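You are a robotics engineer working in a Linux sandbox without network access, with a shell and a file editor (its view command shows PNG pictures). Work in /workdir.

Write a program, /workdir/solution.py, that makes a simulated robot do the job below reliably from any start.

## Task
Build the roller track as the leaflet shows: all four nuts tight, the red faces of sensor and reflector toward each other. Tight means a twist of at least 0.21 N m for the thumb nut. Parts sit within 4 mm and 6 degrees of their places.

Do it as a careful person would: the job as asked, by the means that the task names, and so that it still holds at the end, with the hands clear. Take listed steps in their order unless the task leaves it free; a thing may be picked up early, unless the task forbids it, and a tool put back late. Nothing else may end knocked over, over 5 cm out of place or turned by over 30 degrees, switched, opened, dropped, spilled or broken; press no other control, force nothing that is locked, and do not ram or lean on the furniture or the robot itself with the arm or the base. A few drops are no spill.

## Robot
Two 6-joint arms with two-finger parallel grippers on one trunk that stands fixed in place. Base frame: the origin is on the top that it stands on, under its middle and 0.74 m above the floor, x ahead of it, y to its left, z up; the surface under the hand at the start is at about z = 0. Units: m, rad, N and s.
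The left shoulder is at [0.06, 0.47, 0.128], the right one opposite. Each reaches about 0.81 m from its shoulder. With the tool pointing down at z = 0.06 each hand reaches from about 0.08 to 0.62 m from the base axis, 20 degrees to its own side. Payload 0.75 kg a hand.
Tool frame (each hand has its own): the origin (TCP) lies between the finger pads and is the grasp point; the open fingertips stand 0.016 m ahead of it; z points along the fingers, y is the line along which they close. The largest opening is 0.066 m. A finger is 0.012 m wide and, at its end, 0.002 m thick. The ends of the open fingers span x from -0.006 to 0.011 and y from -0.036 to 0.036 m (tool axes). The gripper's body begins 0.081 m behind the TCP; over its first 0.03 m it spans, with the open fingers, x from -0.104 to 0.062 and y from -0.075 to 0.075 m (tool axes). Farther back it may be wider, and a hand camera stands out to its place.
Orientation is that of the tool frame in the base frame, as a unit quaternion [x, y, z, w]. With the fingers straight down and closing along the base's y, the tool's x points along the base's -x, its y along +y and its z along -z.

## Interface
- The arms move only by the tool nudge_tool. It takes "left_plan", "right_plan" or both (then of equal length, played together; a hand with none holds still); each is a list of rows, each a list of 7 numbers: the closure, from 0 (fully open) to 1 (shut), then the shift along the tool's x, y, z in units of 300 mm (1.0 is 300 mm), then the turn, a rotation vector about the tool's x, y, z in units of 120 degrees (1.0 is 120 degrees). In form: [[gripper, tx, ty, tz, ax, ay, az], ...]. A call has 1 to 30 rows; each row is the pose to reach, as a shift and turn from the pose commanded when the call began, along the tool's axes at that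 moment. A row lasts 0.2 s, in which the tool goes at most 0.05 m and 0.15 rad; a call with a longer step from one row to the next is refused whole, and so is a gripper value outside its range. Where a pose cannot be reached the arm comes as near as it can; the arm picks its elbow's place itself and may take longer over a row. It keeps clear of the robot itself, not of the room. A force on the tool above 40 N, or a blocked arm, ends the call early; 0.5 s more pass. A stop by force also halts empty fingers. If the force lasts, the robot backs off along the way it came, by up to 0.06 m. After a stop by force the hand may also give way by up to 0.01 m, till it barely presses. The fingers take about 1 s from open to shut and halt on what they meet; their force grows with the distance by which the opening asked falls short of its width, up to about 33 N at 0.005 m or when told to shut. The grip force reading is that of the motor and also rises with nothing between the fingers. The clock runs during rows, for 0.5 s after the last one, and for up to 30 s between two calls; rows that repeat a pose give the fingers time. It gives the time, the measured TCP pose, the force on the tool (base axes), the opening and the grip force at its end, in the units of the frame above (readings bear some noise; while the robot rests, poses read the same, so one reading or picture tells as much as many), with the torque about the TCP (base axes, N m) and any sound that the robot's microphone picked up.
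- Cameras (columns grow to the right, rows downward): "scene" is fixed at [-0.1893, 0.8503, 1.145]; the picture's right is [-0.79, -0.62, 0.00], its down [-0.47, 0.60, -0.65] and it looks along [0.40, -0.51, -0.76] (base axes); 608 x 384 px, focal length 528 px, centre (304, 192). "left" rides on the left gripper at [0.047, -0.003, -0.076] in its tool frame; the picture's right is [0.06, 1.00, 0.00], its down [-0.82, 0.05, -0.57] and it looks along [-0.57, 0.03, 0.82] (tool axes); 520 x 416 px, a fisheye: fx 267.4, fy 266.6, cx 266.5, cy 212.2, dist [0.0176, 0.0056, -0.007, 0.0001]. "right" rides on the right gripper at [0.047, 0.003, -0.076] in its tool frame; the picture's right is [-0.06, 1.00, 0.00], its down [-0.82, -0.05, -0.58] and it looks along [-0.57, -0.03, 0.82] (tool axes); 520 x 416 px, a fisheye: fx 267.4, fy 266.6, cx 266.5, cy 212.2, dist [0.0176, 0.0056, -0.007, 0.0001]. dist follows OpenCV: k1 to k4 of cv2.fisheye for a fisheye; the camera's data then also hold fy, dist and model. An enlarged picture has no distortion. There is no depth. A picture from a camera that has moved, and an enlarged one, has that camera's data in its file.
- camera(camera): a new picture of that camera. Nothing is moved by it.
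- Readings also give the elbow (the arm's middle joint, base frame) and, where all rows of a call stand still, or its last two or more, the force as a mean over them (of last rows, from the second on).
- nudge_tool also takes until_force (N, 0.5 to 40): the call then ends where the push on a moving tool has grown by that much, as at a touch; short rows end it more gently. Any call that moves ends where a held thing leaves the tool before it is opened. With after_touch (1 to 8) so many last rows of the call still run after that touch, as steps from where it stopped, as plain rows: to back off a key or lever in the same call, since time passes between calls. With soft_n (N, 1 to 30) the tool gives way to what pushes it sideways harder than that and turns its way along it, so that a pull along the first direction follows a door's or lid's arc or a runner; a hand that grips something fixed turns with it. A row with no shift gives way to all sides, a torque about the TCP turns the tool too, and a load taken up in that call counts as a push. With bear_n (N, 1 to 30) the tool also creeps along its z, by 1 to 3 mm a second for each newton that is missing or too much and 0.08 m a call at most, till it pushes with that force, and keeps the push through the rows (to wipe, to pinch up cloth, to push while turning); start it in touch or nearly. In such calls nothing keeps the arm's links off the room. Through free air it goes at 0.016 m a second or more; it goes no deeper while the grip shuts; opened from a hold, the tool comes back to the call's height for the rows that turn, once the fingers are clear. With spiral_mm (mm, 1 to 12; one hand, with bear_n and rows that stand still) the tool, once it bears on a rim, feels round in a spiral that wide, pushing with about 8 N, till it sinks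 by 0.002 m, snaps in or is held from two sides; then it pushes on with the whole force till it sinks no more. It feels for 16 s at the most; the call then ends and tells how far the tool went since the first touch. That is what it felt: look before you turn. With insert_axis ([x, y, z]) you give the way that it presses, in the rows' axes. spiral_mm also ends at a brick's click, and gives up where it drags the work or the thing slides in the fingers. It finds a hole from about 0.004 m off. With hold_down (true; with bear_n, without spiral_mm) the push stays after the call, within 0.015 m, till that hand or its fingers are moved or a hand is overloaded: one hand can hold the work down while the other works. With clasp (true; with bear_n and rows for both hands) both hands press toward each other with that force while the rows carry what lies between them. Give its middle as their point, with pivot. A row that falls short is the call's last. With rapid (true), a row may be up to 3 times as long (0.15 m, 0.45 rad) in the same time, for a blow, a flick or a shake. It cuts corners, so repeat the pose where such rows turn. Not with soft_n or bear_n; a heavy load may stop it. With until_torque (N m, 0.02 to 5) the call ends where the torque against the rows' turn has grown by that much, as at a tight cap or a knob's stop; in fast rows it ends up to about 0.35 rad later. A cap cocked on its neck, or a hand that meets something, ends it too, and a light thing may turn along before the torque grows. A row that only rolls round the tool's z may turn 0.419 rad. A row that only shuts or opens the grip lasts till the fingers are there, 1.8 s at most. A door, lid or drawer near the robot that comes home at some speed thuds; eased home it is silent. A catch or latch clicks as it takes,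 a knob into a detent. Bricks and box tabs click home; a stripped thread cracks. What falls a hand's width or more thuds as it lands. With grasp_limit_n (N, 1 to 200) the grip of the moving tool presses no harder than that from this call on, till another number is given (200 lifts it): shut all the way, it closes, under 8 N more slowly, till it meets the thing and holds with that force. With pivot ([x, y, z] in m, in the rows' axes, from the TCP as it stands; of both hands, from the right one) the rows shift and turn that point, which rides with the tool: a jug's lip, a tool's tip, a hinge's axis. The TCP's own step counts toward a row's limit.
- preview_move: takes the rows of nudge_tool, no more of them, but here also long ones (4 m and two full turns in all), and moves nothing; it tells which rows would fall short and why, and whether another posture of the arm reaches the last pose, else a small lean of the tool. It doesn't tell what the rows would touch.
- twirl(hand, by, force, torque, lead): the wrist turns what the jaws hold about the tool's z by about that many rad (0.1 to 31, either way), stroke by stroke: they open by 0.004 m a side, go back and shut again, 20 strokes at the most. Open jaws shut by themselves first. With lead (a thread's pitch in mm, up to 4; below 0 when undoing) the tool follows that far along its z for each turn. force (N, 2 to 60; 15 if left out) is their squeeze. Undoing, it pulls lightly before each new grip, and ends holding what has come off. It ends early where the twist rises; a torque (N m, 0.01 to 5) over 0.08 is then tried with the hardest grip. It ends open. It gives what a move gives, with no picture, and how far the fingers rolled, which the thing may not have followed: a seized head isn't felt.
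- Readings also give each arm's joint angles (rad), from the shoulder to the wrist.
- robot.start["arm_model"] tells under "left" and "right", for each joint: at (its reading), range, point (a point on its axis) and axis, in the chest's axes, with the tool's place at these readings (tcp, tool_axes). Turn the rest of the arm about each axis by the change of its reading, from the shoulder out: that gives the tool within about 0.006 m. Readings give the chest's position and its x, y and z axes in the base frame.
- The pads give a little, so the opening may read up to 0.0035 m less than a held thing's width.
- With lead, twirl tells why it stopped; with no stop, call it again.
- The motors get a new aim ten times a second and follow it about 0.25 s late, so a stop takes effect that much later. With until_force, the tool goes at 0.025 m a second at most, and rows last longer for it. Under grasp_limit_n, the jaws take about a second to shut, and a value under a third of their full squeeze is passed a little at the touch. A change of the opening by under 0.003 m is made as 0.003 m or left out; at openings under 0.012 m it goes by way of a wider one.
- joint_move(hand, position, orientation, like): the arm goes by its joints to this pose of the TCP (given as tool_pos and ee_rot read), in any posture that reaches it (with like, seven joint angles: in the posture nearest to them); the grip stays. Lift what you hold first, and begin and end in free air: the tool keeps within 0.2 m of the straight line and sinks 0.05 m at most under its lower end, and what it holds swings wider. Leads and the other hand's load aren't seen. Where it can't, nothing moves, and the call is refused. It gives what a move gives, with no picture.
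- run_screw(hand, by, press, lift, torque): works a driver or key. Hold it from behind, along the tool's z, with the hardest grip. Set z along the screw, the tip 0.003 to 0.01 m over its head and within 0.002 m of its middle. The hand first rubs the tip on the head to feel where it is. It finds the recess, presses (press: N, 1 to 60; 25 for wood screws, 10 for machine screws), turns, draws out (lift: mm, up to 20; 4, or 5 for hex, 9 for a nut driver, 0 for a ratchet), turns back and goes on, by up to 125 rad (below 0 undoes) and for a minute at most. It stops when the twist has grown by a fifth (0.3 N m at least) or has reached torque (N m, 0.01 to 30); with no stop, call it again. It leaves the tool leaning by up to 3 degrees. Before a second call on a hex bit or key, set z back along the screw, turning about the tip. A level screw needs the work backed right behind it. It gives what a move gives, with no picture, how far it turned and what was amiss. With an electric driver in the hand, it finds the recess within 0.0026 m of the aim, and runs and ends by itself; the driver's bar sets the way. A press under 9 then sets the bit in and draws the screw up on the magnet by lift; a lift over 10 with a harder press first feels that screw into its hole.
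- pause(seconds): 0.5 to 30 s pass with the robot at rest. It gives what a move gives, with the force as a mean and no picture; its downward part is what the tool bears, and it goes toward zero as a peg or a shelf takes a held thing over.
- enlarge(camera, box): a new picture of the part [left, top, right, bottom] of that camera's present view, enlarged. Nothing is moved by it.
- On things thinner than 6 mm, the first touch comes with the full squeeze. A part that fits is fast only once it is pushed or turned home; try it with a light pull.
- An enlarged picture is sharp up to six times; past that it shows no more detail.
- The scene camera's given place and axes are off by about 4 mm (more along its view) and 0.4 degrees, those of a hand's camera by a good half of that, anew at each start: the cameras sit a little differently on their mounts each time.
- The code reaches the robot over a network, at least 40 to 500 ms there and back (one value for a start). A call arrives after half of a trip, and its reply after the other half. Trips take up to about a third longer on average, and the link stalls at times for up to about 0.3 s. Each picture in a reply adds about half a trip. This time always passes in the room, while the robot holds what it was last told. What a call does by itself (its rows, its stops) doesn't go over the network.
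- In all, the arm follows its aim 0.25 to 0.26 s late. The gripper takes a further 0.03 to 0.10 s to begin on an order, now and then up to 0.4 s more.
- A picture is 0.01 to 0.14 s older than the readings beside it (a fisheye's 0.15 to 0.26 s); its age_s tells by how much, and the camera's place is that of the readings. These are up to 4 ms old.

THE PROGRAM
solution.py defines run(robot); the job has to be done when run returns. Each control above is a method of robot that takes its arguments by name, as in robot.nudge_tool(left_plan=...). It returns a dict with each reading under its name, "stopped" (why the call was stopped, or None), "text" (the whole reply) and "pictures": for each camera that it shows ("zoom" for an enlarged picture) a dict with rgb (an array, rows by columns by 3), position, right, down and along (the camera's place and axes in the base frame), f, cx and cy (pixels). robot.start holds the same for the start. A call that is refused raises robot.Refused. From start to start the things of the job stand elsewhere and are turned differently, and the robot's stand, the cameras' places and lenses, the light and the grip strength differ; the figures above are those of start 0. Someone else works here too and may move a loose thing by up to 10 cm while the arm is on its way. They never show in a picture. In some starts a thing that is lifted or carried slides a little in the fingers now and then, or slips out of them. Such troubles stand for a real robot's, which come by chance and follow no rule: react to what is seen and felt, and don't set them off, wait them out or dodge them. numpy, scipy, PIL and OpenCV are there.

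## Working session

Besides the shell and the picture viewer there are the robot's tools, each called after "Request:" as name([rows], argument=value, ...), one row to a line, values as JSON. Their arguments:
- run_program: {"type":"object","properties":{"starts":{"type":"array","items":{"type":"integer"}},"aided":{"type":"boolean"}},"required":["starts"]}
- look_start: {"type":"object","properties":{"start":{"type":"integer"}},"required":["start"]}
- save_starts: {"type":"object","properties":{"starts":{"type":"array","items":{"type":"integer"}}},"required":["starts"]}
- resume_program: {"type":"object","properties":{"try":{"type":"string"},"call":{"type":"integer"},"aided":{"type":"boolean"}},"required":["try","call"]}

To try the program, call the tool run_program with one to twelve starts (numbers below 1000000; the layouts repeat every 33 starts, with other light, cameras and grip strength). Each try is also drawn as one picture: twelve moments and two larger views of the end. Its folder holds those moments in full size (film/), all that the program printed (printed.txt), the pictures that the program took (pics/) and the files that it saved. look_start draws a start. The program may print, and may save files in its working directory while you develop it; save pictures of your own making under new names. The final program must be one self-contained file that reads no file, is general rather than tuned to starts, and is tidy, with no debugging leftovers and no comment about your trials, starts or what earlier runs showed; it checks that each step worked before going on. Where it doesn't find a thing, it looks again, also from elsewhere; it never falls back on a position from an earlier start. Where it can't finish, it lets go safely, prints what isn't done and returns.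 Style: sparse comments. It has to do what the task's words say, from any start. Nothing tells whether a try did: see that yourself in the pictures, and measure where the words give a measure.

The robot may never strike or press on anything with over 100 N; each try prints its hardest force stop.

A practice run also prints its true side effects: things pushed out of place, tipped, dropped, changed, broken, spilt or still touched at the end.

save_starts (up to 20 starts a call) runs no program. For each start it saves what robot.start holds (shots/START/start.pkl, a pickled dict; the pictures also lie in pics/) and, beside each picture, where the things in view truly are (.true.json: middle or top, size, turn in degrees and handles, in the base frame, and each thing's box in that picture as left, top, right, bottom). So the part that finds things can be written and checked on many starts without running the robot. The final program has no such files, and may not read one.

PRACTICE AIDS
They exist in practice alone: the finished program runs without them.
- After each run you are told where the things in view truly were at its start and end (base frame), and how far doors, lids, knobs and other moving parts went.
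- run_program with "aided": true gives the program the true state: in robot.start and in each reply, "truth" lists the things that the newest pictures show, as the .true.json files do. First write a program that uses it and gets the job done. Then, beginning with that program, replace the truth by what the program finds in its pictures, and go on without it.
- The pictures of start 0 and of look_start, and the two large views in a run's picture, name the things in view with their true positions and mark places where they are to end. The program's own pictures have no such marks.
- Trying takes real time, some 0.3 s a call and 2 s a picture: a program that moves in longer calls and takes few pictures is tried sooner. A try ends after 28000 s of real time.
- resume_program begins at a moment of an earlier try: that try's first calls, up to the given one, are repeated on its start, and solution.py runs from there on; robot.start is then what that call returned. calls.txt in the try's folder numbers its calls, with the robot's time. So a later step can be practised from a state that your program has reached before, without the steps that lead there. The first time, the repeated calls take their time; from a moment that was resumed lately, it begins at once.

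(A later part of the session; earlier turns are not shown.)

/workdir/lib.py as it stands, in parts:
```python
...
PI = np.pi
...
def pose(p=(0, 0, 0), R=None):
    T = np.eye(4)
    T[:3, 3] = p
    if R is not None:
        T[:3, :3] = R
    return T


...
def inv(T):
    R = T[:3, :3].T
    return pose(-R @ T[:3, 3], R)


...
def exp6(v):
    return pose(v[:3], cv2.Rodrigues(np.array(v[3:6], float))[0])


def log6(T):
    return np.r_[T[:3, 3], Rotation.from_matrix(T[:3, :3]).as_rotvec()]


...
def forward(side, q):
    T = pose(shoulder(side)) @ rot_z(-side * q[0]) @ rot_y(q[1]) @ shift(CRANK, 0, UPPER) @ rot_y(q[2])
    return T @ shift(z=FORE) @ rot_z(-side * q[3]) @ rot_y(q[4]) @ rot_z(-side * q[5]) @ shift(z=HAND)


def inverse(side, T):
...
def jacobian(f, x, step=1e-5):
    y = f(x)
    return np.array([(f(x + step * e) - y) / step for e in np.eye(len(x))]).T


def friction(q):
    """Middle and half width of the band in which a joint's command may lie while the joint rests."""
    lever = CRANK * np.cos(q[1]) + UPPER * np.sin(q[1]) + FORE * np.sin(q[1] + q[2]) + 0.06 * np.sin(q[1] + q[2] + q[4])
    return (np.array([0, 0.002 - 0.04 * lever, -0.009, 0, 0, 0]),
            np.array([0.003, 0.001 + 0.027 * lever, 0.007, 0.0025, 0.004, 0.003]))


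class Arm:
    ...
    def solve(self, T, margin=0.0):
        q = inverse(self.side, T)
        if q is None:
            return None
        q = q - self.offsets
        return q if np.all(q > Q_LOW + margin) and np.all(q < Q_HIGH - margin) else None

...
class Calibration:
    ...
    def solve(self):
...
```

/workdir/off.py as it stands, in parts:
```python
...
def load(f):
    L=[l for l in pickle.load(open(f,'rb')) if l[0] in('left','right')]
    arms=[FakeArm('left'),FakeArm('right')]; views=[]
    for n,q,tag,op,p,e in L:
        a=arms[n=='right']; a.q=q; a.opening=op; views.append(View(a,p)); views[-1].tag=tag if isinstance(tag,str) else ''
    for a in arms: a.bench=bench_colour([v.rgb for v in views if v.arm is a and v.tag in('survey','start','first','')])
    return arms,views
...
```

```bash
cd /workdir; cat > t53.py <<'E'
from lib import *
import pickle
np.set_printoptions(suppress=True,linewidth=200,precision=1)
L=[l for l in pickle.load(open('runs/027_start6/calls.pkl','rb')) if l[1]=='nudge_tool']
def q_of(r):
    P=pose(r['right_tool_pos'],Rotation.from_quat(r['right_ee_rot']).as_matrix()); q=np.delete(r['right_joint angles'],2)
    error=lambda x: log6(inv(P)@forward(-1,x))*[1,1,1,.15,.15,.15]; J=jacobian(error,q)
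    return q-np.linalg.solve(J.T@J+.03*np.eye(6),J.T@error(q))
S=np.array([.3]*3+[2*PI/3]*3)
for dec in (9,3,2):
    C=forward(-1,q_of(L[0][3])+friction(q_of(L[0][3]))[0]); E=[]
    for n,name,kw,r in L[1:]:
        C=C@exp6(np.round(kw['right_plan'][-1][1:],dec)*S); qc=inverse(-1,C)
        if qc is None: break
        E.append(np.r_[n,(qc-q_of(r))*1e3, np.array(r['right_contact_force']), np.array(r['right_moment'])*100])
    E=np.array(E); print(dec,len(E),np.diff(E[:,1:7],axis=0).std(0))
    if dec==9: print(E[:46])
E
python t53.py; head -70 runs/027_start6/calls.txt | tail -8 | cut -c1-330
```

```text
9 145 [ 2.4 10.1  6.4  3.9  6.2  5.3]
[[ 57.   -2.7 -13.1 -17.3   0.3  12.9  -5.5  -5.7 -10.5  -2.8  13.   -4.    4. ]
 [ 58.    4.2 -19.7   4.8   1.7  -0.6   1.4   1.3   1.7   5.6 -19.   22.   -6. ]
 [ 59.    3.8 -20.1  -3.2   2.6  14.   -0.3   0.4   1.8   1.7  15.  -15.    4. ]
 [ 60.    4.  -19.8  -4.6   0.3   4.7   5.7  -1.5  -2.9   1.7 -24.   24.   -4. ]
 [ 61.    3.9 -20.1  -5.   -0.8  13.3  -0.5   1.8   2.    4.  -14.   17.   -2. ]
 [ 62.    3.6 -21.2  -4.8  -1.3   7.4   0.2  -4.6 -10.9  -3.1  33.   -3.    4. ]
 [ 63.    2.9 -28.6   6.    0.1  -6.9   3.1  -5.4 -11.6  -3.   -1.   11.   -1. ]
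 [ 64.    2.5 -29.1   6.5   1.3   8.5   3.    0.7  -0.6   0.5  31.   -2.   12. ]
 [ 65.    2.5 -29.3   6.2   1.3  10.3   3.    2.4   3.9   3.   16.   -1.    2. ]
 [ 66.    2.5 -18.9  -0.3   2.    9.5   2.2   0.2   2.8   4.8 -23.   21.   -5. ]
 [ 67.    2.3 -17.5  -0.    3.1   6.6   0.7  -1.8  -2.2   2.8  -8.   -8.    0. ]
 [ 68.    1.5 -45.2  -7.7   2.7   3.8  -4.    0.6   1.8  -6.   25.  -19.    2. ]
 [ 69.   -5.8 -13.5  -6.    0.2   8.9  -1.5   0.2   1.2   4.6 -26.   26.   -4. ]
 [ 70.   -4.2 -19.   -7.2   0.4  11.5  -0.1  -4.3  -7.   -1.    3.   -7.    0. ]
 [ 71.   -4.2 -22.   -6.2   2.6   7.7  -3.2  -5.2 -12.9  -3.5  31.   -3.    4. ]
 [ 72.   -6.3 -45.3  -6.5   4.8   5.6  -4.6   1.3   3.1  -5.6  25.  -21.    7. ]
 [ 73.   -4.1 -44.5   6.6  -0.6  -0.6   2.    6.8  15.3   2.6 -20.   22.   -7. ]
 [ 74.   -1.1 -43.6   5.3   1.4   1.6  -1.8   6.6  14.5   2.7 -31.    8.   -7. ]
 [ 75.   -1.3 -42.5  -0.5   4.    5.9   0.3   6.2  15.2   2.1 -34.    4.   -7. ]
 [ 76.   -0.9 -42.4  -0.3   1.5   2.6   3.3   1.6   4.9  -2.1  -6.   15.   -2. ]
 [ 77.   -1.  -42.1  -0.1   7.9  11.4   1.2   4.8   9.1  -1.2  28.  -19.    6. ]
 [ 78.   -1.4 -41.9  -0.2   6.7   9.4  -4.9   4.    8.   -0.9  24.  -21.    3. ]
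 [ 79.    0.4 -41.3  -0.3  -3.4  -0.1   7.5   2.5   6.2  -0.8 -23.   18.   -9. ]
 [ 80.    0.1 -40.8  -5.9   6.3  10.1   1.5   7.4  15.7   2.8 -29.    5.   -2. ]
 [ 81.    0.5 -40.5  -5.7   4.1  12.4   0.8   4.4   8.5  -1.4  19.  -18.    4. ]
 [ 82.    0.4 -30.1  -5.4  -1.5  11.7   1.7   0.9   1.9  -1.3  13.  -19.    2. ]
 [ 83.    0.4 -20.4  -6.9  -1.2  11.8   1.6   3.3   5.7   4.  -26.   17.   -6. ]
 [ 84.    1.8 -23.   -0.6  -0.1   1.7  -3.1  -5.  -11.6  -4.4  14.    1.   -3. ]
 [ 85.    1.  -46.7   5.8   0.9   2.1   2.8   7.8  13.8   2.1 -24.   24.   -9. ]
 [ 86.    1.2 -45.9   4.9  -1.5   2.5   6.    6.   14.    1.8 -24.   25.   -4. ]
 [ 87.    1.  -45.5   4.8  -1.1   2.9   2.3   7.2  13.4   2.2 -18.   19.   -6. ]
 [ 88.    0.8 -44.8   4.1  -0.9   6.   -2.8   7.8  15.4   2.2 -19.   22.   -9. ]
 [ 89.    0.9 -44.4   1.2   1.7   7.1  -2.8   3.1   5.   -2.7  31.    1.    4. ]
 [ 90.    1.4 -44.    1.    4.3   2.5   3.6   6.   12.4   0.9 -33.    5.   -2. ]
 [ 91.    1.1 -33.5   0.2   4.1   5.4   4.3   2.9   6.2   2.3 -24.    4.   -3. ]
 [ 92.    1.1 -23.5  -0.4   2.4   7.3   2.3   1.9   6.2   3.5 -20.   20.   -7. ]
 [ 93.    0.9 -44.4 -11.8   3.8  12.    1.3   0.7   1.9  -5.9  23.  -18.    2. ]
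 [ 94.    0.6 -15.5  -0.2  -1.1   2.5   9.8  -0.4   1.3   5.  -22.   23.   -7. ]
 [ 95.    0.7 -16.7  -0.9  -2.7   6.    6.2   0.9   0.6   4.4 -19.   23.   -5. ]
 [ 96.    1.2 -16.6  -6.   -2.9  13.6   0.2   0.1   0.8   1.8  28.   -2.    4. ]
 [ 97.    0.7 -17.2  -6.3  -2.4   3.1   2.4  -2.3  -4.4   1.5 -28.   12.   -8. ]
 [ 98.    0.9 -18.3  -6.3  -2.7   4.2   5.3  -4.   -8.3  -1.9  -7.   11.    0. ]
 [ 99.    1.  -18.1  -6.5   2.8  11.9  -2.    0.5   0.5   1.2  14.    5.    3. ]
 [100.    1.  -18.4  -6.8   6.4  13.   -2.9  -0.5  -2.4   0.2   7.  -13.   -1. ]
 [101.    0.9 -18.6  -7.    7.2  12.7  -2.8   0.4  -0.7   1.2  12.  -17.    4. ]
 [102.    0.8 -18.1  -6.2   1.5   6.7  -2.6  -5.5 -11.8  -2.3  34.   -6.    6. ]]
3 145 [ 2.7 10.6  5.9  4.1  6.1  5.7]
2 145 [ 5.2 20.9 14.8 13.4 13.8 16.6]
63 94.0 s nudge_tool
64 95.0 s nudge_tool
65 96.0 s nudge_tool
66 97.2 s nudge_tool
67 98.3 s nudge_tool
68 99.5 s nudge_tool
69 101.1 s nudge_tool
70 102.3 s nudge_tool
```

```bash
cd /workdir; ls; wc -l src/*.py
```

```text
build.sh
calls.py
cfg.py
dev.py
devmain.py
ed.py
exp1.py
exp2.py
exp3.py
exp4.py
exp5.py
exp6.py
exp7.py
exp8.py
jq.py
kin.py
lay.py
lib.py
mk.sh
mont.py
off.py
pics
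runs
shots
show.py
solution.py
spy.py
src
start0
t1.py
t10.py
t11.py
t12.py
t13.py
t14.py
t15.py
t16.py
t17.py
t18.py
t19.py
t2.py
t20.py
t21.py
t22.py
t23.py
t24.py
t25.py
t26.py
t27.py
t28.py
t29.py
t3.py
t4.py
t40.py
t41.py
t42.py
t43.py
t5.py
t50.py
t51.py
t52.py
t53.py
t6.py
t7.py
t8.py
t9.py
v
vw.py
  277 src/a_base.py
  317 src/b_vision.py
  110 src/c_calib.py
  108 src/d_parts.py
  233 src/e_find.py
  357 src/f_plan.py
  474 src/g_job.py
 1876 total
```

```bash
cd /workdir; cat src/g_job.py
```

```text
# ------------------------------------------------------------------ the job

# How far below the mouth of its seat a part is checked on its way down, and the offsets (mm) with which it is tried.
LEVELS = {"rail": (0.007, 0.018, 0.04, 0.08), "strip": (0.007, 0.017, 0.08), "roller": (0.007, 0.017, 0.08), "brake roller": (0.007, 0.017, 0.08),
          "nut": (0.007,), "end stop": (0.007, 0.08), "sensor": (0.007, 0.08), "reflector": (0.007, 0.08)}
TRIES = ((0, 0), (0, 0), (1.3, 0), (-1.3, 0), (0, 1.2), (0, -1.2), (2.6, 0), (-2.6, 0), (1.3, 1.5), (-1.3, -1.5), (1.3, -1.5), (-1.3, 1.5))
TIGHT, SNUG = 0.38, 0.16


class Lost(Failed):
    """A part is not where it was taken to be."""

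    def __init__(self, part):
        super().__init__("the %s is not where it should be" % part.kind)
        self.part = part


def note(*words):
    pass


class Job:
    def __init__(self, robot):
        self.robot = robot
        self.arms = [Arm(robot, "left"), Arm(robot, "right")]
        self.calibration = Calibration(self.arms)
        self.seats = seats()
        self.cell = self.taken = self.current = self.lost = None
        self.searches = 0

    # ---- moving and looking

    def other(self, arm):
        return self.arms[arm is self.arms[0]]

    def space(self, arm, without=None):
        return Space(self.cell, arm, self.other(arm), arm.held[0] if arm.held else without)

    def move(self, arm, path, opening=None, **options):
        stopped = arm.follow(path, opening, **options)
        if stopped:
            raise Failed("the %s arm was stopped: %s" % (arm.name, stopped))

    def travel(self, arm, T, opening=None):
        """Goes to T through free air."""
        goal = arm.solve(T)
        load = apply(inv(arm.held[1]), arm.held[0].points) if arm.held else None
        route = None if goal is None else self.space(arm).route(arm.q, goal, max(arm.opening, opening or 0), load)
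        if route is None:
            raise Failed("there is no free way for the %s arm" % arm.name)
        path = [q for a, b in zip([arm.q] + route, route) for q in arm.sweep(a, b)]
        self.move(arm, path, opening, rest=2)

    def park(self, arm):
        T = hover(0.3, 0.45 * arm.side, 0.26)
        if norm(arm.tool[:3, 3] - T[:3, 3]) > 0.03:
            self.travel(arm, T)

    def withdraw(self, arm):
        """Lifts the hand with its load straight up, as far as it is among things."""
        points = apply(inv(arm.held[1]), arm.held[0].points) if arm.held else TIP[None]
        inward = unit((shoulder(arm.side) - arm.tool[:3, 3]) * [1, 1, 0])
        for _ in range(8):
            goals = [pose(0.02 * UP + pull * inward) @ arm.tool for pull in (0, 0.008, 0.02, -0.015)]
            goals = [T for T in goals if arm.solve(T) is not None]
            if apply(arm.tool, points)[:, 2].min() > CRUISE - 0.01 or not goals:
                break
            arm.follow(arm.line(goals[0], 0.01), free=False)

    def nearest(self, point):
        return min(self.arms, key=lambda arm: norm(shoulder(arm.side) - point))

    def look(self, arm):
        return View(arm, self.robot.camera(camera=arm.name)["pictures"][arm.name])

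    def look_from(self, arm, poses):
        """A view from the first of the poses that the arm can get to, or None."""
        space = self.space(arm)
        for T in poses:
            q = arm.solve(T, 0.03)
            if q is not None and space.clearance(q, MAX_OPENING) > 0.015 and space.route(arm.q, q, MAX_OPENING):
                self.travel(arm, T, MAX_OPENING)
                return self.look(arm)
        return None

    def boxes(self, without=None):
        return [box for part in self.cell.parts if part is not without for box in part.boxes()]

    # ---- getting to know the cell

    def find_plate(self):
        views = [View(arm, self.robot.start["pictures"][arm.name]) for arm in self.arms]
        for x, y in ((0.31, 0.14), (0.3, 0.25), (0.25, 0.15)):
            for arm in self.arms:
                self.move(arm, arm.sweep(arm.q, arm.solve(hover(x, y * arm.side, 0.27))), MAX_OPENING, rest=2)
                views.append(self.look(arm))
                arm.bench = bench_colour([view.rgb for view in views if view.arm is arm])
            for view in views[:-5:-1]:
                self.calibration.add(view)
            if self.calibration.records:
                return views
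        raise Failed("the base plate was not found")

    def calibrate(self, arm):
        """Views of the plate from many postures."""
        views, s = [], arm.side
        for dx, dy, z, yaw, tilt in ((-0.03, 0.1, 0.2, -90, 8), (0.015, 0.1, 0.14, -130, 0), (-0.07, 0.06, 0.14, -45, 0),
                                     (-0.05, 0.05, 0.15, 30, 0), (-0.12, 0.1, 0.2, 0, -10), (-0.02, 0.08, 0.17, -20, 20)):
            x, y = self.calibration.x[:2]
            view = self.look_from(arm, [hover(x + dx, y - 0.03 + s * (dy + extra), z, np.radians(yaw) * s, np.radians(tilt))
                                        for extra in np.arange(0, 0.4, 0.02)])
            if view:
                self.calibration.add(view)
                views.append(view)
        return views

    def overview(self, arm, offset=0.0):
        """Views of the arm's half of the bench."""
        x, y = self.calibration.x[:2] + offset
        views = []
        for dx, dy, z, tilt in ((-0.17, 0.17, 0.27, 0), (0, 0.2, 0.27, 0), (0.11, 0.22, 0.31, 10), (0.14, 0.42, 0.3, 8), (0, 0.42, 0.28, 0), (-0.14, 0.42, 0.28, 0)):
            shifts = [d for e in np.arange(0, 0.4, 0.02) for d in ((0, e), (e, 0), (-e, 0))]
            views.append(self.look_from(arm, [hover(max(x + dx, 0.17) + ex, y + arm.side * (dy + ey), z, 0, np.radians(tilt)) for ex, ey in shifts]))
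        self.park(arm)
        return [view for view in views if view]

    def survey(self):
        views = self.find_plate()
        self.cell = Cell(self.calibration.plate)
        self.cell.leaflet = shift(self.cell.plate[0, 3] + 0.11, self.cell.plate[1, 3] - 0.05)
        self.park(self.arms[1])
        for arm in self.arms:
            views += self.calibrate(arm) + self.overview(arm)
        for view in views:
            view.update()
        self.cell = Cell(self.calibration.plate)
        self.cell.find_furniture(views)
        self.cell.find_parts(views)
        self.cell.find_clutter()

    def search(self, kind, place=None):
        """Looks for a missing part: first round the place where it was, then all over the bench."""
        views, found = [], []
        self.searches += 1
        if place is not None:
            arm = self.nearest(place)
            self.park(self.other(arm))
            inward = unit((shoulder(arm.side) - place) * [1, 1, 0])
            for dx, dy in ((0.07, 0.06), (0.07, -0.06), (-0.05, 0.0)):
                frame = planar(*place[:2], 0, np.arctan2(-inward[1], -inward[0]))
                views.append(self.look_from(arm, [frame @ hover(dx - back, dy, z, 0, tilt) for back in np.arange(0, 0.3, 0.03)
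                                                  for z, tilt in ((0.2, 0.0), (0.25, 0.0), (0.2, 0.25))]))
            views = [view for view in views if view]
            found = self.cell.find_parts(views, 0.55) if views else []
        if self.cell.missing(kind):
            for arm in self.arms:
                self.park(self.other(arm))
                views += self.overview(arm, 0.035 * np.array([np.cos(2.4 * self.searches), np.sin(2.4 * self.searches)]))
            found += self.cell.find_parts(views)
        for part in found:
            part.refound = True
            note("found", part.kind, np.round(part.middle, 3), round(part.belief, 2))

    # ---- taking and setting down

    def fit(self, part, view, prior):
        starts = [part.T @ rot_z(a) for a in (np.arange(4) * PI / 12 if part.kind == "nut" else [0.0])]
        return max((Fit([view], part.edges, T, prior + wobble(view, T), (9, 6, 4, 2.5), self.boxes(part)) for T in starts), key=lambda fit: fit.merit)

    def refine(self, part, view, distance):
        """Updates the pose of a part at rest from a view. False if the view doesn't show it there."""
        fit = self.fit(part, view, resting(part, distance, min(0.15, distance / part.high[0])))
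        note("refine", part.kind, fit.seen, round(fit.score, 2), np.round(log6(inv(part.T) @ fit.T) * 1e3, 1))
        if fit.score > (0.25 if part.refound else 0.4) and fit.support > 8:
            part.T = fit.T
            return True
        return False

    def read_face(self, part):
        """Looks at a sensor or reflector from the side to tell which face is the red one."""
        arm = self.nearest(part.middle)
        self.park(self.other(arm))
        for distance in (0.07, 0.1, 0.13):
            poses = [planar(*part.T[:2, 3], 0, yaw_of(part.T) + side + turn) @ hover(-distance, 0, z, 0, tilt)
                     for tilt in (0, 0.3, 0.6) for turn in (0, 0.6, -0.6) for side in (-PI / 2, PI / 2) for z in (0.13, 0.17)]
            view = self.look_from(arm, poses)
            if view and self.refine(part, view, 0.003) and face_red(part, [view]):
                return True
        return False

    def way_to(self, arm, part, grip):
        way = reach(self.space(arm, part), part, part.T, grip, leans=LEANS + (0.35, -0.35) * part.round)
        if way is None:
            raise Failed("the %s can't be gripped as planned" % part.kind)
        return way

    def take(self, move):
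        arm, part, grip = move.arm, move.part, move.grip
        self.park(self.other(arm))
        self.travel(arm, move.take.top, MAX_OPENING)
        if not self.refine(part, self.look(arm), 0.003):
            raise Lost(part)
        way = self.way_to(arm, part, grip)
        self.move(arm, arm.line(shift(z=way.rise) @ way.T), way.opening + 0.012, rest=2)
        if not self.refine(part, self.look(arm), 0.0015):
            raise Lost(part)
        way = move.take = self.way_to(arm, part, grip)
        self.move(arm, arm.line(shift(z=way.rise - 0.004) @ way.T), way.opening, rest=2)
        self.move(arm, arm.line(way.T, 0.015), rest=2)
        error = log6(inv(way.T) @ arm.tool)
        arm.grip(0.0)
        note("grip", np.round(error * 1e3, 1), np.round(log6(inv(way.T) @ arm.tool) * 1e3, 1), arm.opening)
        if not grip.holds(arm.opening):
            self.let_go(arm, way)
            raise Lost(part)
        self.taken, move.origin = grip.T @ exp6(error * [1, 0, 1, 0, 1, 0]), part.T
        arm.held = part, self.taken
        self.move(arm, arm.line(shift(z=way.rise) @ way.T, 0.02))
        self.move(arm, arm.line(way.top), rest=2)
        self.in_hand(arm)

    def let_go(self, arm, way):
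        arm.grip(way.opening)
        arm.held = None
        self.move(arm, arm.line(shift(z=way.rise) @ arm.tool, 0.02), free=False)
        self.move(arm, arm.line(way.top), MAX_OPENING, rest=2)

    def in_hand(self, arm):
        """Measures how the part lies in the fingers."""
        if not self.current.grip.holds(arm.opening):
            raise Failed("the %s has slipped" % arm.held[0].kind)
        (part, held), view = arm.held, self.look(arm)
        fit, slid = in_fingers(part, self.taken, view, held)
        note("in hand", part.kind, fit.seen, round(fit.score, 2), "SLID" * slid, np.round(log6(self.taken @ inv(view.tool) @ fit.T) * 1e3, 1))
        if fit.score > 0.3:
            arm.held = part, inv(fit.T) @ view.tool
            self.taken = arm.held[1] if slid else self.taken
        part.T = view.tool @ inv(arm.held[1])
        return view

    def carry(self, move, way):
        """Brings the part over a place."""
        arm = move.arm
        T = way.top @ inv(move.grip.T) @ arm.held[1]
        self.travel(arm, T if arm.solve(T, 0.02) is not None and move.seat else way.top)

    def put_down(self, move, T, way):
        """Sets the held part on the bench at T."""
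        arm, part = move.arm, move.part
        self.carry(move, way)
        for z in (0.012, -0.0015):
            self.in_hand(arm)
            goal = shift(z=z) @ way.T @ inv(move.grip.T) @ arm.held[1]
            if arm.solve(goal) is None:
                goal = shift(z=z + T[2, 3] - apply(way.T @ inv(arm.held[1]), part.points)[:, 2].min()) @ way.T
            self.move(arm, arm.line(goal, 0.03 if z > 0 else 0.006), free=z > 0, rest=2)
        part.T = self.cell.lay(part, arm.tool @ inv(arm.held[1]))
        self.let_go(arm, way)

    # ---- fitting

    def sight(self, move):
        """Measures the held part and the plate in one view. Gives the pose that the part is to get, in that view's terms."""
        view, plate = self.in_hand(move.arm), self.cell.plate
        fit = Fit([view], plate_edges, plate, wobble(view, plate, 0.001, 0.003), (5, 3, 2), self.boxes())
        note("  plate", fit.seen, round(fit.score, 2), np.round(((fit.T @ inv(plate) @ move.T)[:3, 3] - move.T[:3, 3]) * 1e3, 1))
        return fit.T @ inv(plate) @ move.T if fit.support > 20 and fit.score > 0.5 else move.T

    def enter(self, move, offset):
        """Lowers the held part from above its seat, level by level. False if it hangs on the way."""
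        arm, part = move.arm, move.part
        depth = move.seat.mouth - move.T[2, 3]
        ends = np.outer([1, -1], [0.9 * part.high[0], 0, 0])
        self.move(arm, arm.line(shift(z=depth + 0.02) @ move.T @ arm.held[1]), free=False, rest=2)
        goal = self.sight(move)

        def target(z):
            return shift(z=z) @ goal @ offset @ arm.held[1], inv(arm.held[1])[:3, 3], max(0.03, part.high[0])
        arm.approach(*target(depth + 0.003))
        note("  above", np.round(apply(inv(shift(z=depth) @ goal) @ arm.tool @ inv(arm.held[1]), ends) - ends, 4).ravel() * 1e3)
        for level in LEVELS[part.kind]:
            z = max(depth - level, -0.001)
            for push in range(3):
                if arm.creep(*target(z)):
                    return False
                goal = self.sight(move)
                height = apply(inv(goal) @ part.T, ends)[:, 2].max()
                note("  level", level, np.round(apply(inv(shift(z=z) @ goal) @ part.T, ends) - ends, 4).ravel() * 1e3, arm.force)
                if height < max(z, 0) + (0.0035 if z > 0 else 0.002):
                    break
                if push == 2 or height > min(depth - 0.0025, z + 0.008):
                    return False
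        return part.kind != "nut" or self.catch_thread(arm, shift(z=NUT_RUN) @ goal)

    def insert(self, move):
        arm, part, seat = move.arm, move.part, move.seat
        self.carry(move, move.put)
        if not any(self.enter(move, shift(x / 1000, y / 1000)) for x, y in TRIES):
            raise Failed("the %s doesn't go into its place" % seat.name)
        self.occupy(move)
        self.let_go(arm, move.put)
        self.confirm(arm, seat)

    def occupy(self, move):
        part, seat = move.part, move.seat
        part.T = self.cell.plate @ min(seat.poses(), key=lambda T: norm(log6(inv(self.cell.plate @ T) @ move.T)))
        part.T = shift(z=NUT_RUN * (part.kind == "nut")) @ part.T
        part.fitted, seat.part = True, part

    def catch_thread(self, arm, T):
        """Gives the nut on the stud's tip a first turn. True if it then stands a light pull."""
        grip = arm.held[1]
        self.move(arm, arm.arc(shift(z=-0.001) @ T, grip, 0, max(min(self.space(arm).stroke(T, grip), 2.0), 0.4)), free=False)
        before = arm.tool
        self.move(arm, arm.line(shift(z=0.008) @ before, 0.004), free=False)
        note("  pull up", np.round((arm.tool - before)[:3, 3] * 1e3, 1), arm.force)
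        return arm.tool[2, 3] - before[2, 3] < 0.004

    def confirm(self, arm, seat):
        """Checks that the part just let go sits in its seat. If it doesn't, it counts as a loose part again."""
        part, seated = seat.part, seat.part.T
        view, best = self.look(arm), None
        for turn in (None, 0.0, 1.2):
            if turn is not None:
                view = self.look_from(arm, [planar(*seated[:2, 3], 0, a) @ hover(-back, 0, 0.17, 0, tilt) for tilt in (0, 0.3, 0.6)
                                            for back in (0.02, 0.06) for a in turn - arm.side * np.array([0.8, 0.2, 1.4, -0.4])])
            if view:
                near, far = self.fit(part, view, resting(part, 0.0015, 0.01 + 0.1 * (part.kind == "nut"))), self.fit(part, view, spread(*[0.006] * 3, 1e-3, 0.08, 0.08))
                fit = far if far.merit > near.merit + 0.1 * near.seen + 2 else near
                off = norm(apply(fit.T, part.points) - apply(seated, part.points)).max() if part.kind != "nut" else norm(fit.T[:3, 3] - seated[:3, 3])
                note("confirm", part.kind, near.seen, round(near.score, 2), round(far.score, 2), fit is far, np.round(log6(inv(seated) @ fit.T) * 1e3, 1))
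                if fit.score > 0.3 and off < 0.004:
                    break
                best = fit if fit.score > (best.score if best else 0.4) else best
        else:
            part.fitted, seat.part = False, None
            if best is None:
                raise Lost(part)
            part.T = best.T
            raise Failed("the %s doesn't sit right" % seat.name)
        if part.kind in ("sensor", "reflector") and self.read_face(part) and part.T[:3, 1] @ seated[:3, 1] < 0:
            part.fitted, seat.part = False, None
            raise Failed("the %s faces the wrong way" % seat.name)
        seat.done = part.kind != "nut"

    def stroke(self, arm, T, grip, span, slowly=False):
        """Turns the gripped nut from T and goes back with open fingers. Gives the angle turned and the twist met."""
        if slowly:
            twists = [0.0]
            for angle in np.arange(0.04, min(span, 0.9), 0.04):
                step = arm.arc(T, grip, angle, angle)[0] - arm.arc(T, grip, 0, angle - 0.04)[-1]
                stopped = arm.send([arm.command + step] * 2)
                twists.append(arm.twist)
                if stopped or min(twists[-2:]) > TIGHT:
                    break
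            twist = np.minimum(twists[1:], twists[:-1]).max()
            note("    pull", np.round(np.array(twists) * 100))
        else:
            twist = SNUG if arm.follow(arm.arc(T, grip, 0, span), free=False, until_torque=0.13) else arm.twist
        angle = wrap(yaw_of(T) - yaw_of(arm.tool @ inv(grip)) - 1) + 1
        note("  stroke", round(angle, 2), round(twist, 2), arm.opening, arm.force, np.round(((arm.tool @ inv(grip))[:3, 3] - T[:3, 3]) * 1e3, 1),
             [(t["centre"][2], t["yaw"]) for t in SPY.log[-1][3].get("truth", []) if "nut" in t["name"] and norm(np.array(t["centre"][:2]) - T[:2, 3]) < 0.03])
        arm.grip(NUT_OPENING)
        self.move(arm, arm.arc(T, grip, angle, 0))
        return angle, twist

    def screw(self, seat):
        """Runs a nut down its stud and pulls it tight."""
        part = seat.part
        plans = [(plan, arm) for arm in self.arms for plan in [Space(self.cell, arm, without=part).strokes(shift(z=NUT_RUN) @ self.cell.plate @ seat.T)] if plan]
        if not plans:
            raise Failed("there is no room to turn " + seat.name)
        (_, T, grip, span, way), arm = max(plans, key=lambda option: option[0][0])
        note("  screw", arm.name, "tilt", round(np.degrees(np.arccos(-grip[2, 2]))), "span", span)
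        self.park(self.other(arm))
        self.travel(arm, way.top, MAX_OPENING)
        if self.refine(part, self.look(arm), 0.0015):
            T = shift(*part.T[:2, 3] - T[:2, 3]) @ T
        self.move(arm, arm.line(shift(z=0.02) @ T @ grip), NUT_OPENING, rest=2)
        self.move(arm, arm.line(T @ grip, 0.01), rest=2)
        slowly, pulls = False, 0
        for _ in range(int(130 / span)):
            arm.grip(0.0)
            if abs(arm.opening - NUT_WIDTH) > 0.005:
                raise Failed("the grip on %s missed" % seat.name)
            if seat.turned > 55 and not slowly:  # it spins below its thread: lift it to the thread's start
                seat.turned = 0.0
            down = min(seat.turned * PITCH / (2 * PI), NUT_RUN)
            angle, twist = self.stroke(arm, shift(z=-down) @ T, grip, span, slowly)
            part.T = shift(z=NUT_RUN - down) @ self.cell.plate @ seat.T
            pulls += slowly and twist > 0.8 * TIGHT
            seat.done = slowly and (twist > TIGHT or pulls >= 3)
            seat.turned, slowly = seat.turned + max(angle, 0.3), twist >= SNUG
            if seat.done:
                break
        note("  turned", seat.turned)
        self.let_go(arm, way)
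        if not seat.done:
            raise Failed("%s doesn't get tight" % seat.name)

    # ---- the steps

    def carry_out(self, move):
        note("==", move.arm.name, move.part.kind, "->", move.seat.name if move.seat else np.round(move.T[:2, 3], 3), round(move.cost, 1),
             "tilt", round(np.degrees(np.arccos(-move.grip.T[2, 2]))))
        self.current = move
        self.take(move)
        if move.seat:
            self.insert(move)
        else:
            self.put_down(move, move.T, move.put)

    def in_the_way(self):
        frame = [(self.cell.plate, PLATE_LOW + [0.004, 0.004, 0], PLATE_HIGH + [-0.004, -0.004, 0.1])]
        return [part for part in self.cell.parts if not part.fitted and distances(apply(part.T, part.points), frame).min() < 0]

    def step(self, seat):
        """Does the next thing that brings the seat nearer to being done."""
        if seat.part:
            return self.screw(seat) if seat.kind == "nut" else self.confirm(self.current.arm, seat)
        planner = Planner(self.cell, self.arms)
        for part in self.in_the_way():
            move = planner.aside(part, next(other for other in self.seats if other.kind == part.kind and not other.part))
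            if move:
                return self.carry_out(move)
        parts = [part for part in self.cell.parts if part.kind == seat.kind and not part.fitted]
        for part in parts:
            part.faced = part.faced or self.read_face(part)
            if not part.faced:
                raise Lost(part)
        if not parts:
            self.search(seat.kind)
            raise Failed("a %s was not in sight" % seat.kind)
        move = planner.next_move(parts, seat)
        if move is None:
            raise Failed("no way was found to fit the " + seat.name)
        self.carry_out(move)

    def recover(self):
        """Gets the hands empty and clear after a step went wrong, and looks for a part that got lost."""
        move = self.current
        for arm in self.arms:
            if arm.held and not move.grip.holds(arm.opening):
                move.part.T, arm.held = arm.tool @ inv(arm.held[1]), None
                if move.seat and norm((move.part.T - move.T)[:2, 3]) < 0.01:
                    self.occupy(move)
                else:
                    self.lost = move.part
            if not arm.held and arm.closure > 0.9:
                arm.grip(max(arm.opening, move.grip.width) + 0.012)
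            self.withdraw(arm)
            if arm.held:
                self.put_down(move, move.origin, move.take)
        if self.lost:
            lost, self.lost = self.lost, None
            self.cell.parts.remove(lost)
            self.search(lost.kind, lost.middle)

    def build(self):
        for seat in self.seats:
            problem, setbacks = None, 0
            while not seat.done:
                try:
                    checkpoint(self)
                    if problem:
                        self.recover()
                    problem = None
                    self.step(seat)
                except Failed as failure:
                    note("FAILED", failure)
                    problem, setbacks = failure, setbacks + 1
                    self.lost = getattr(failure, "part", self.lost)
                    if setbacks > 6:
                        raise
```

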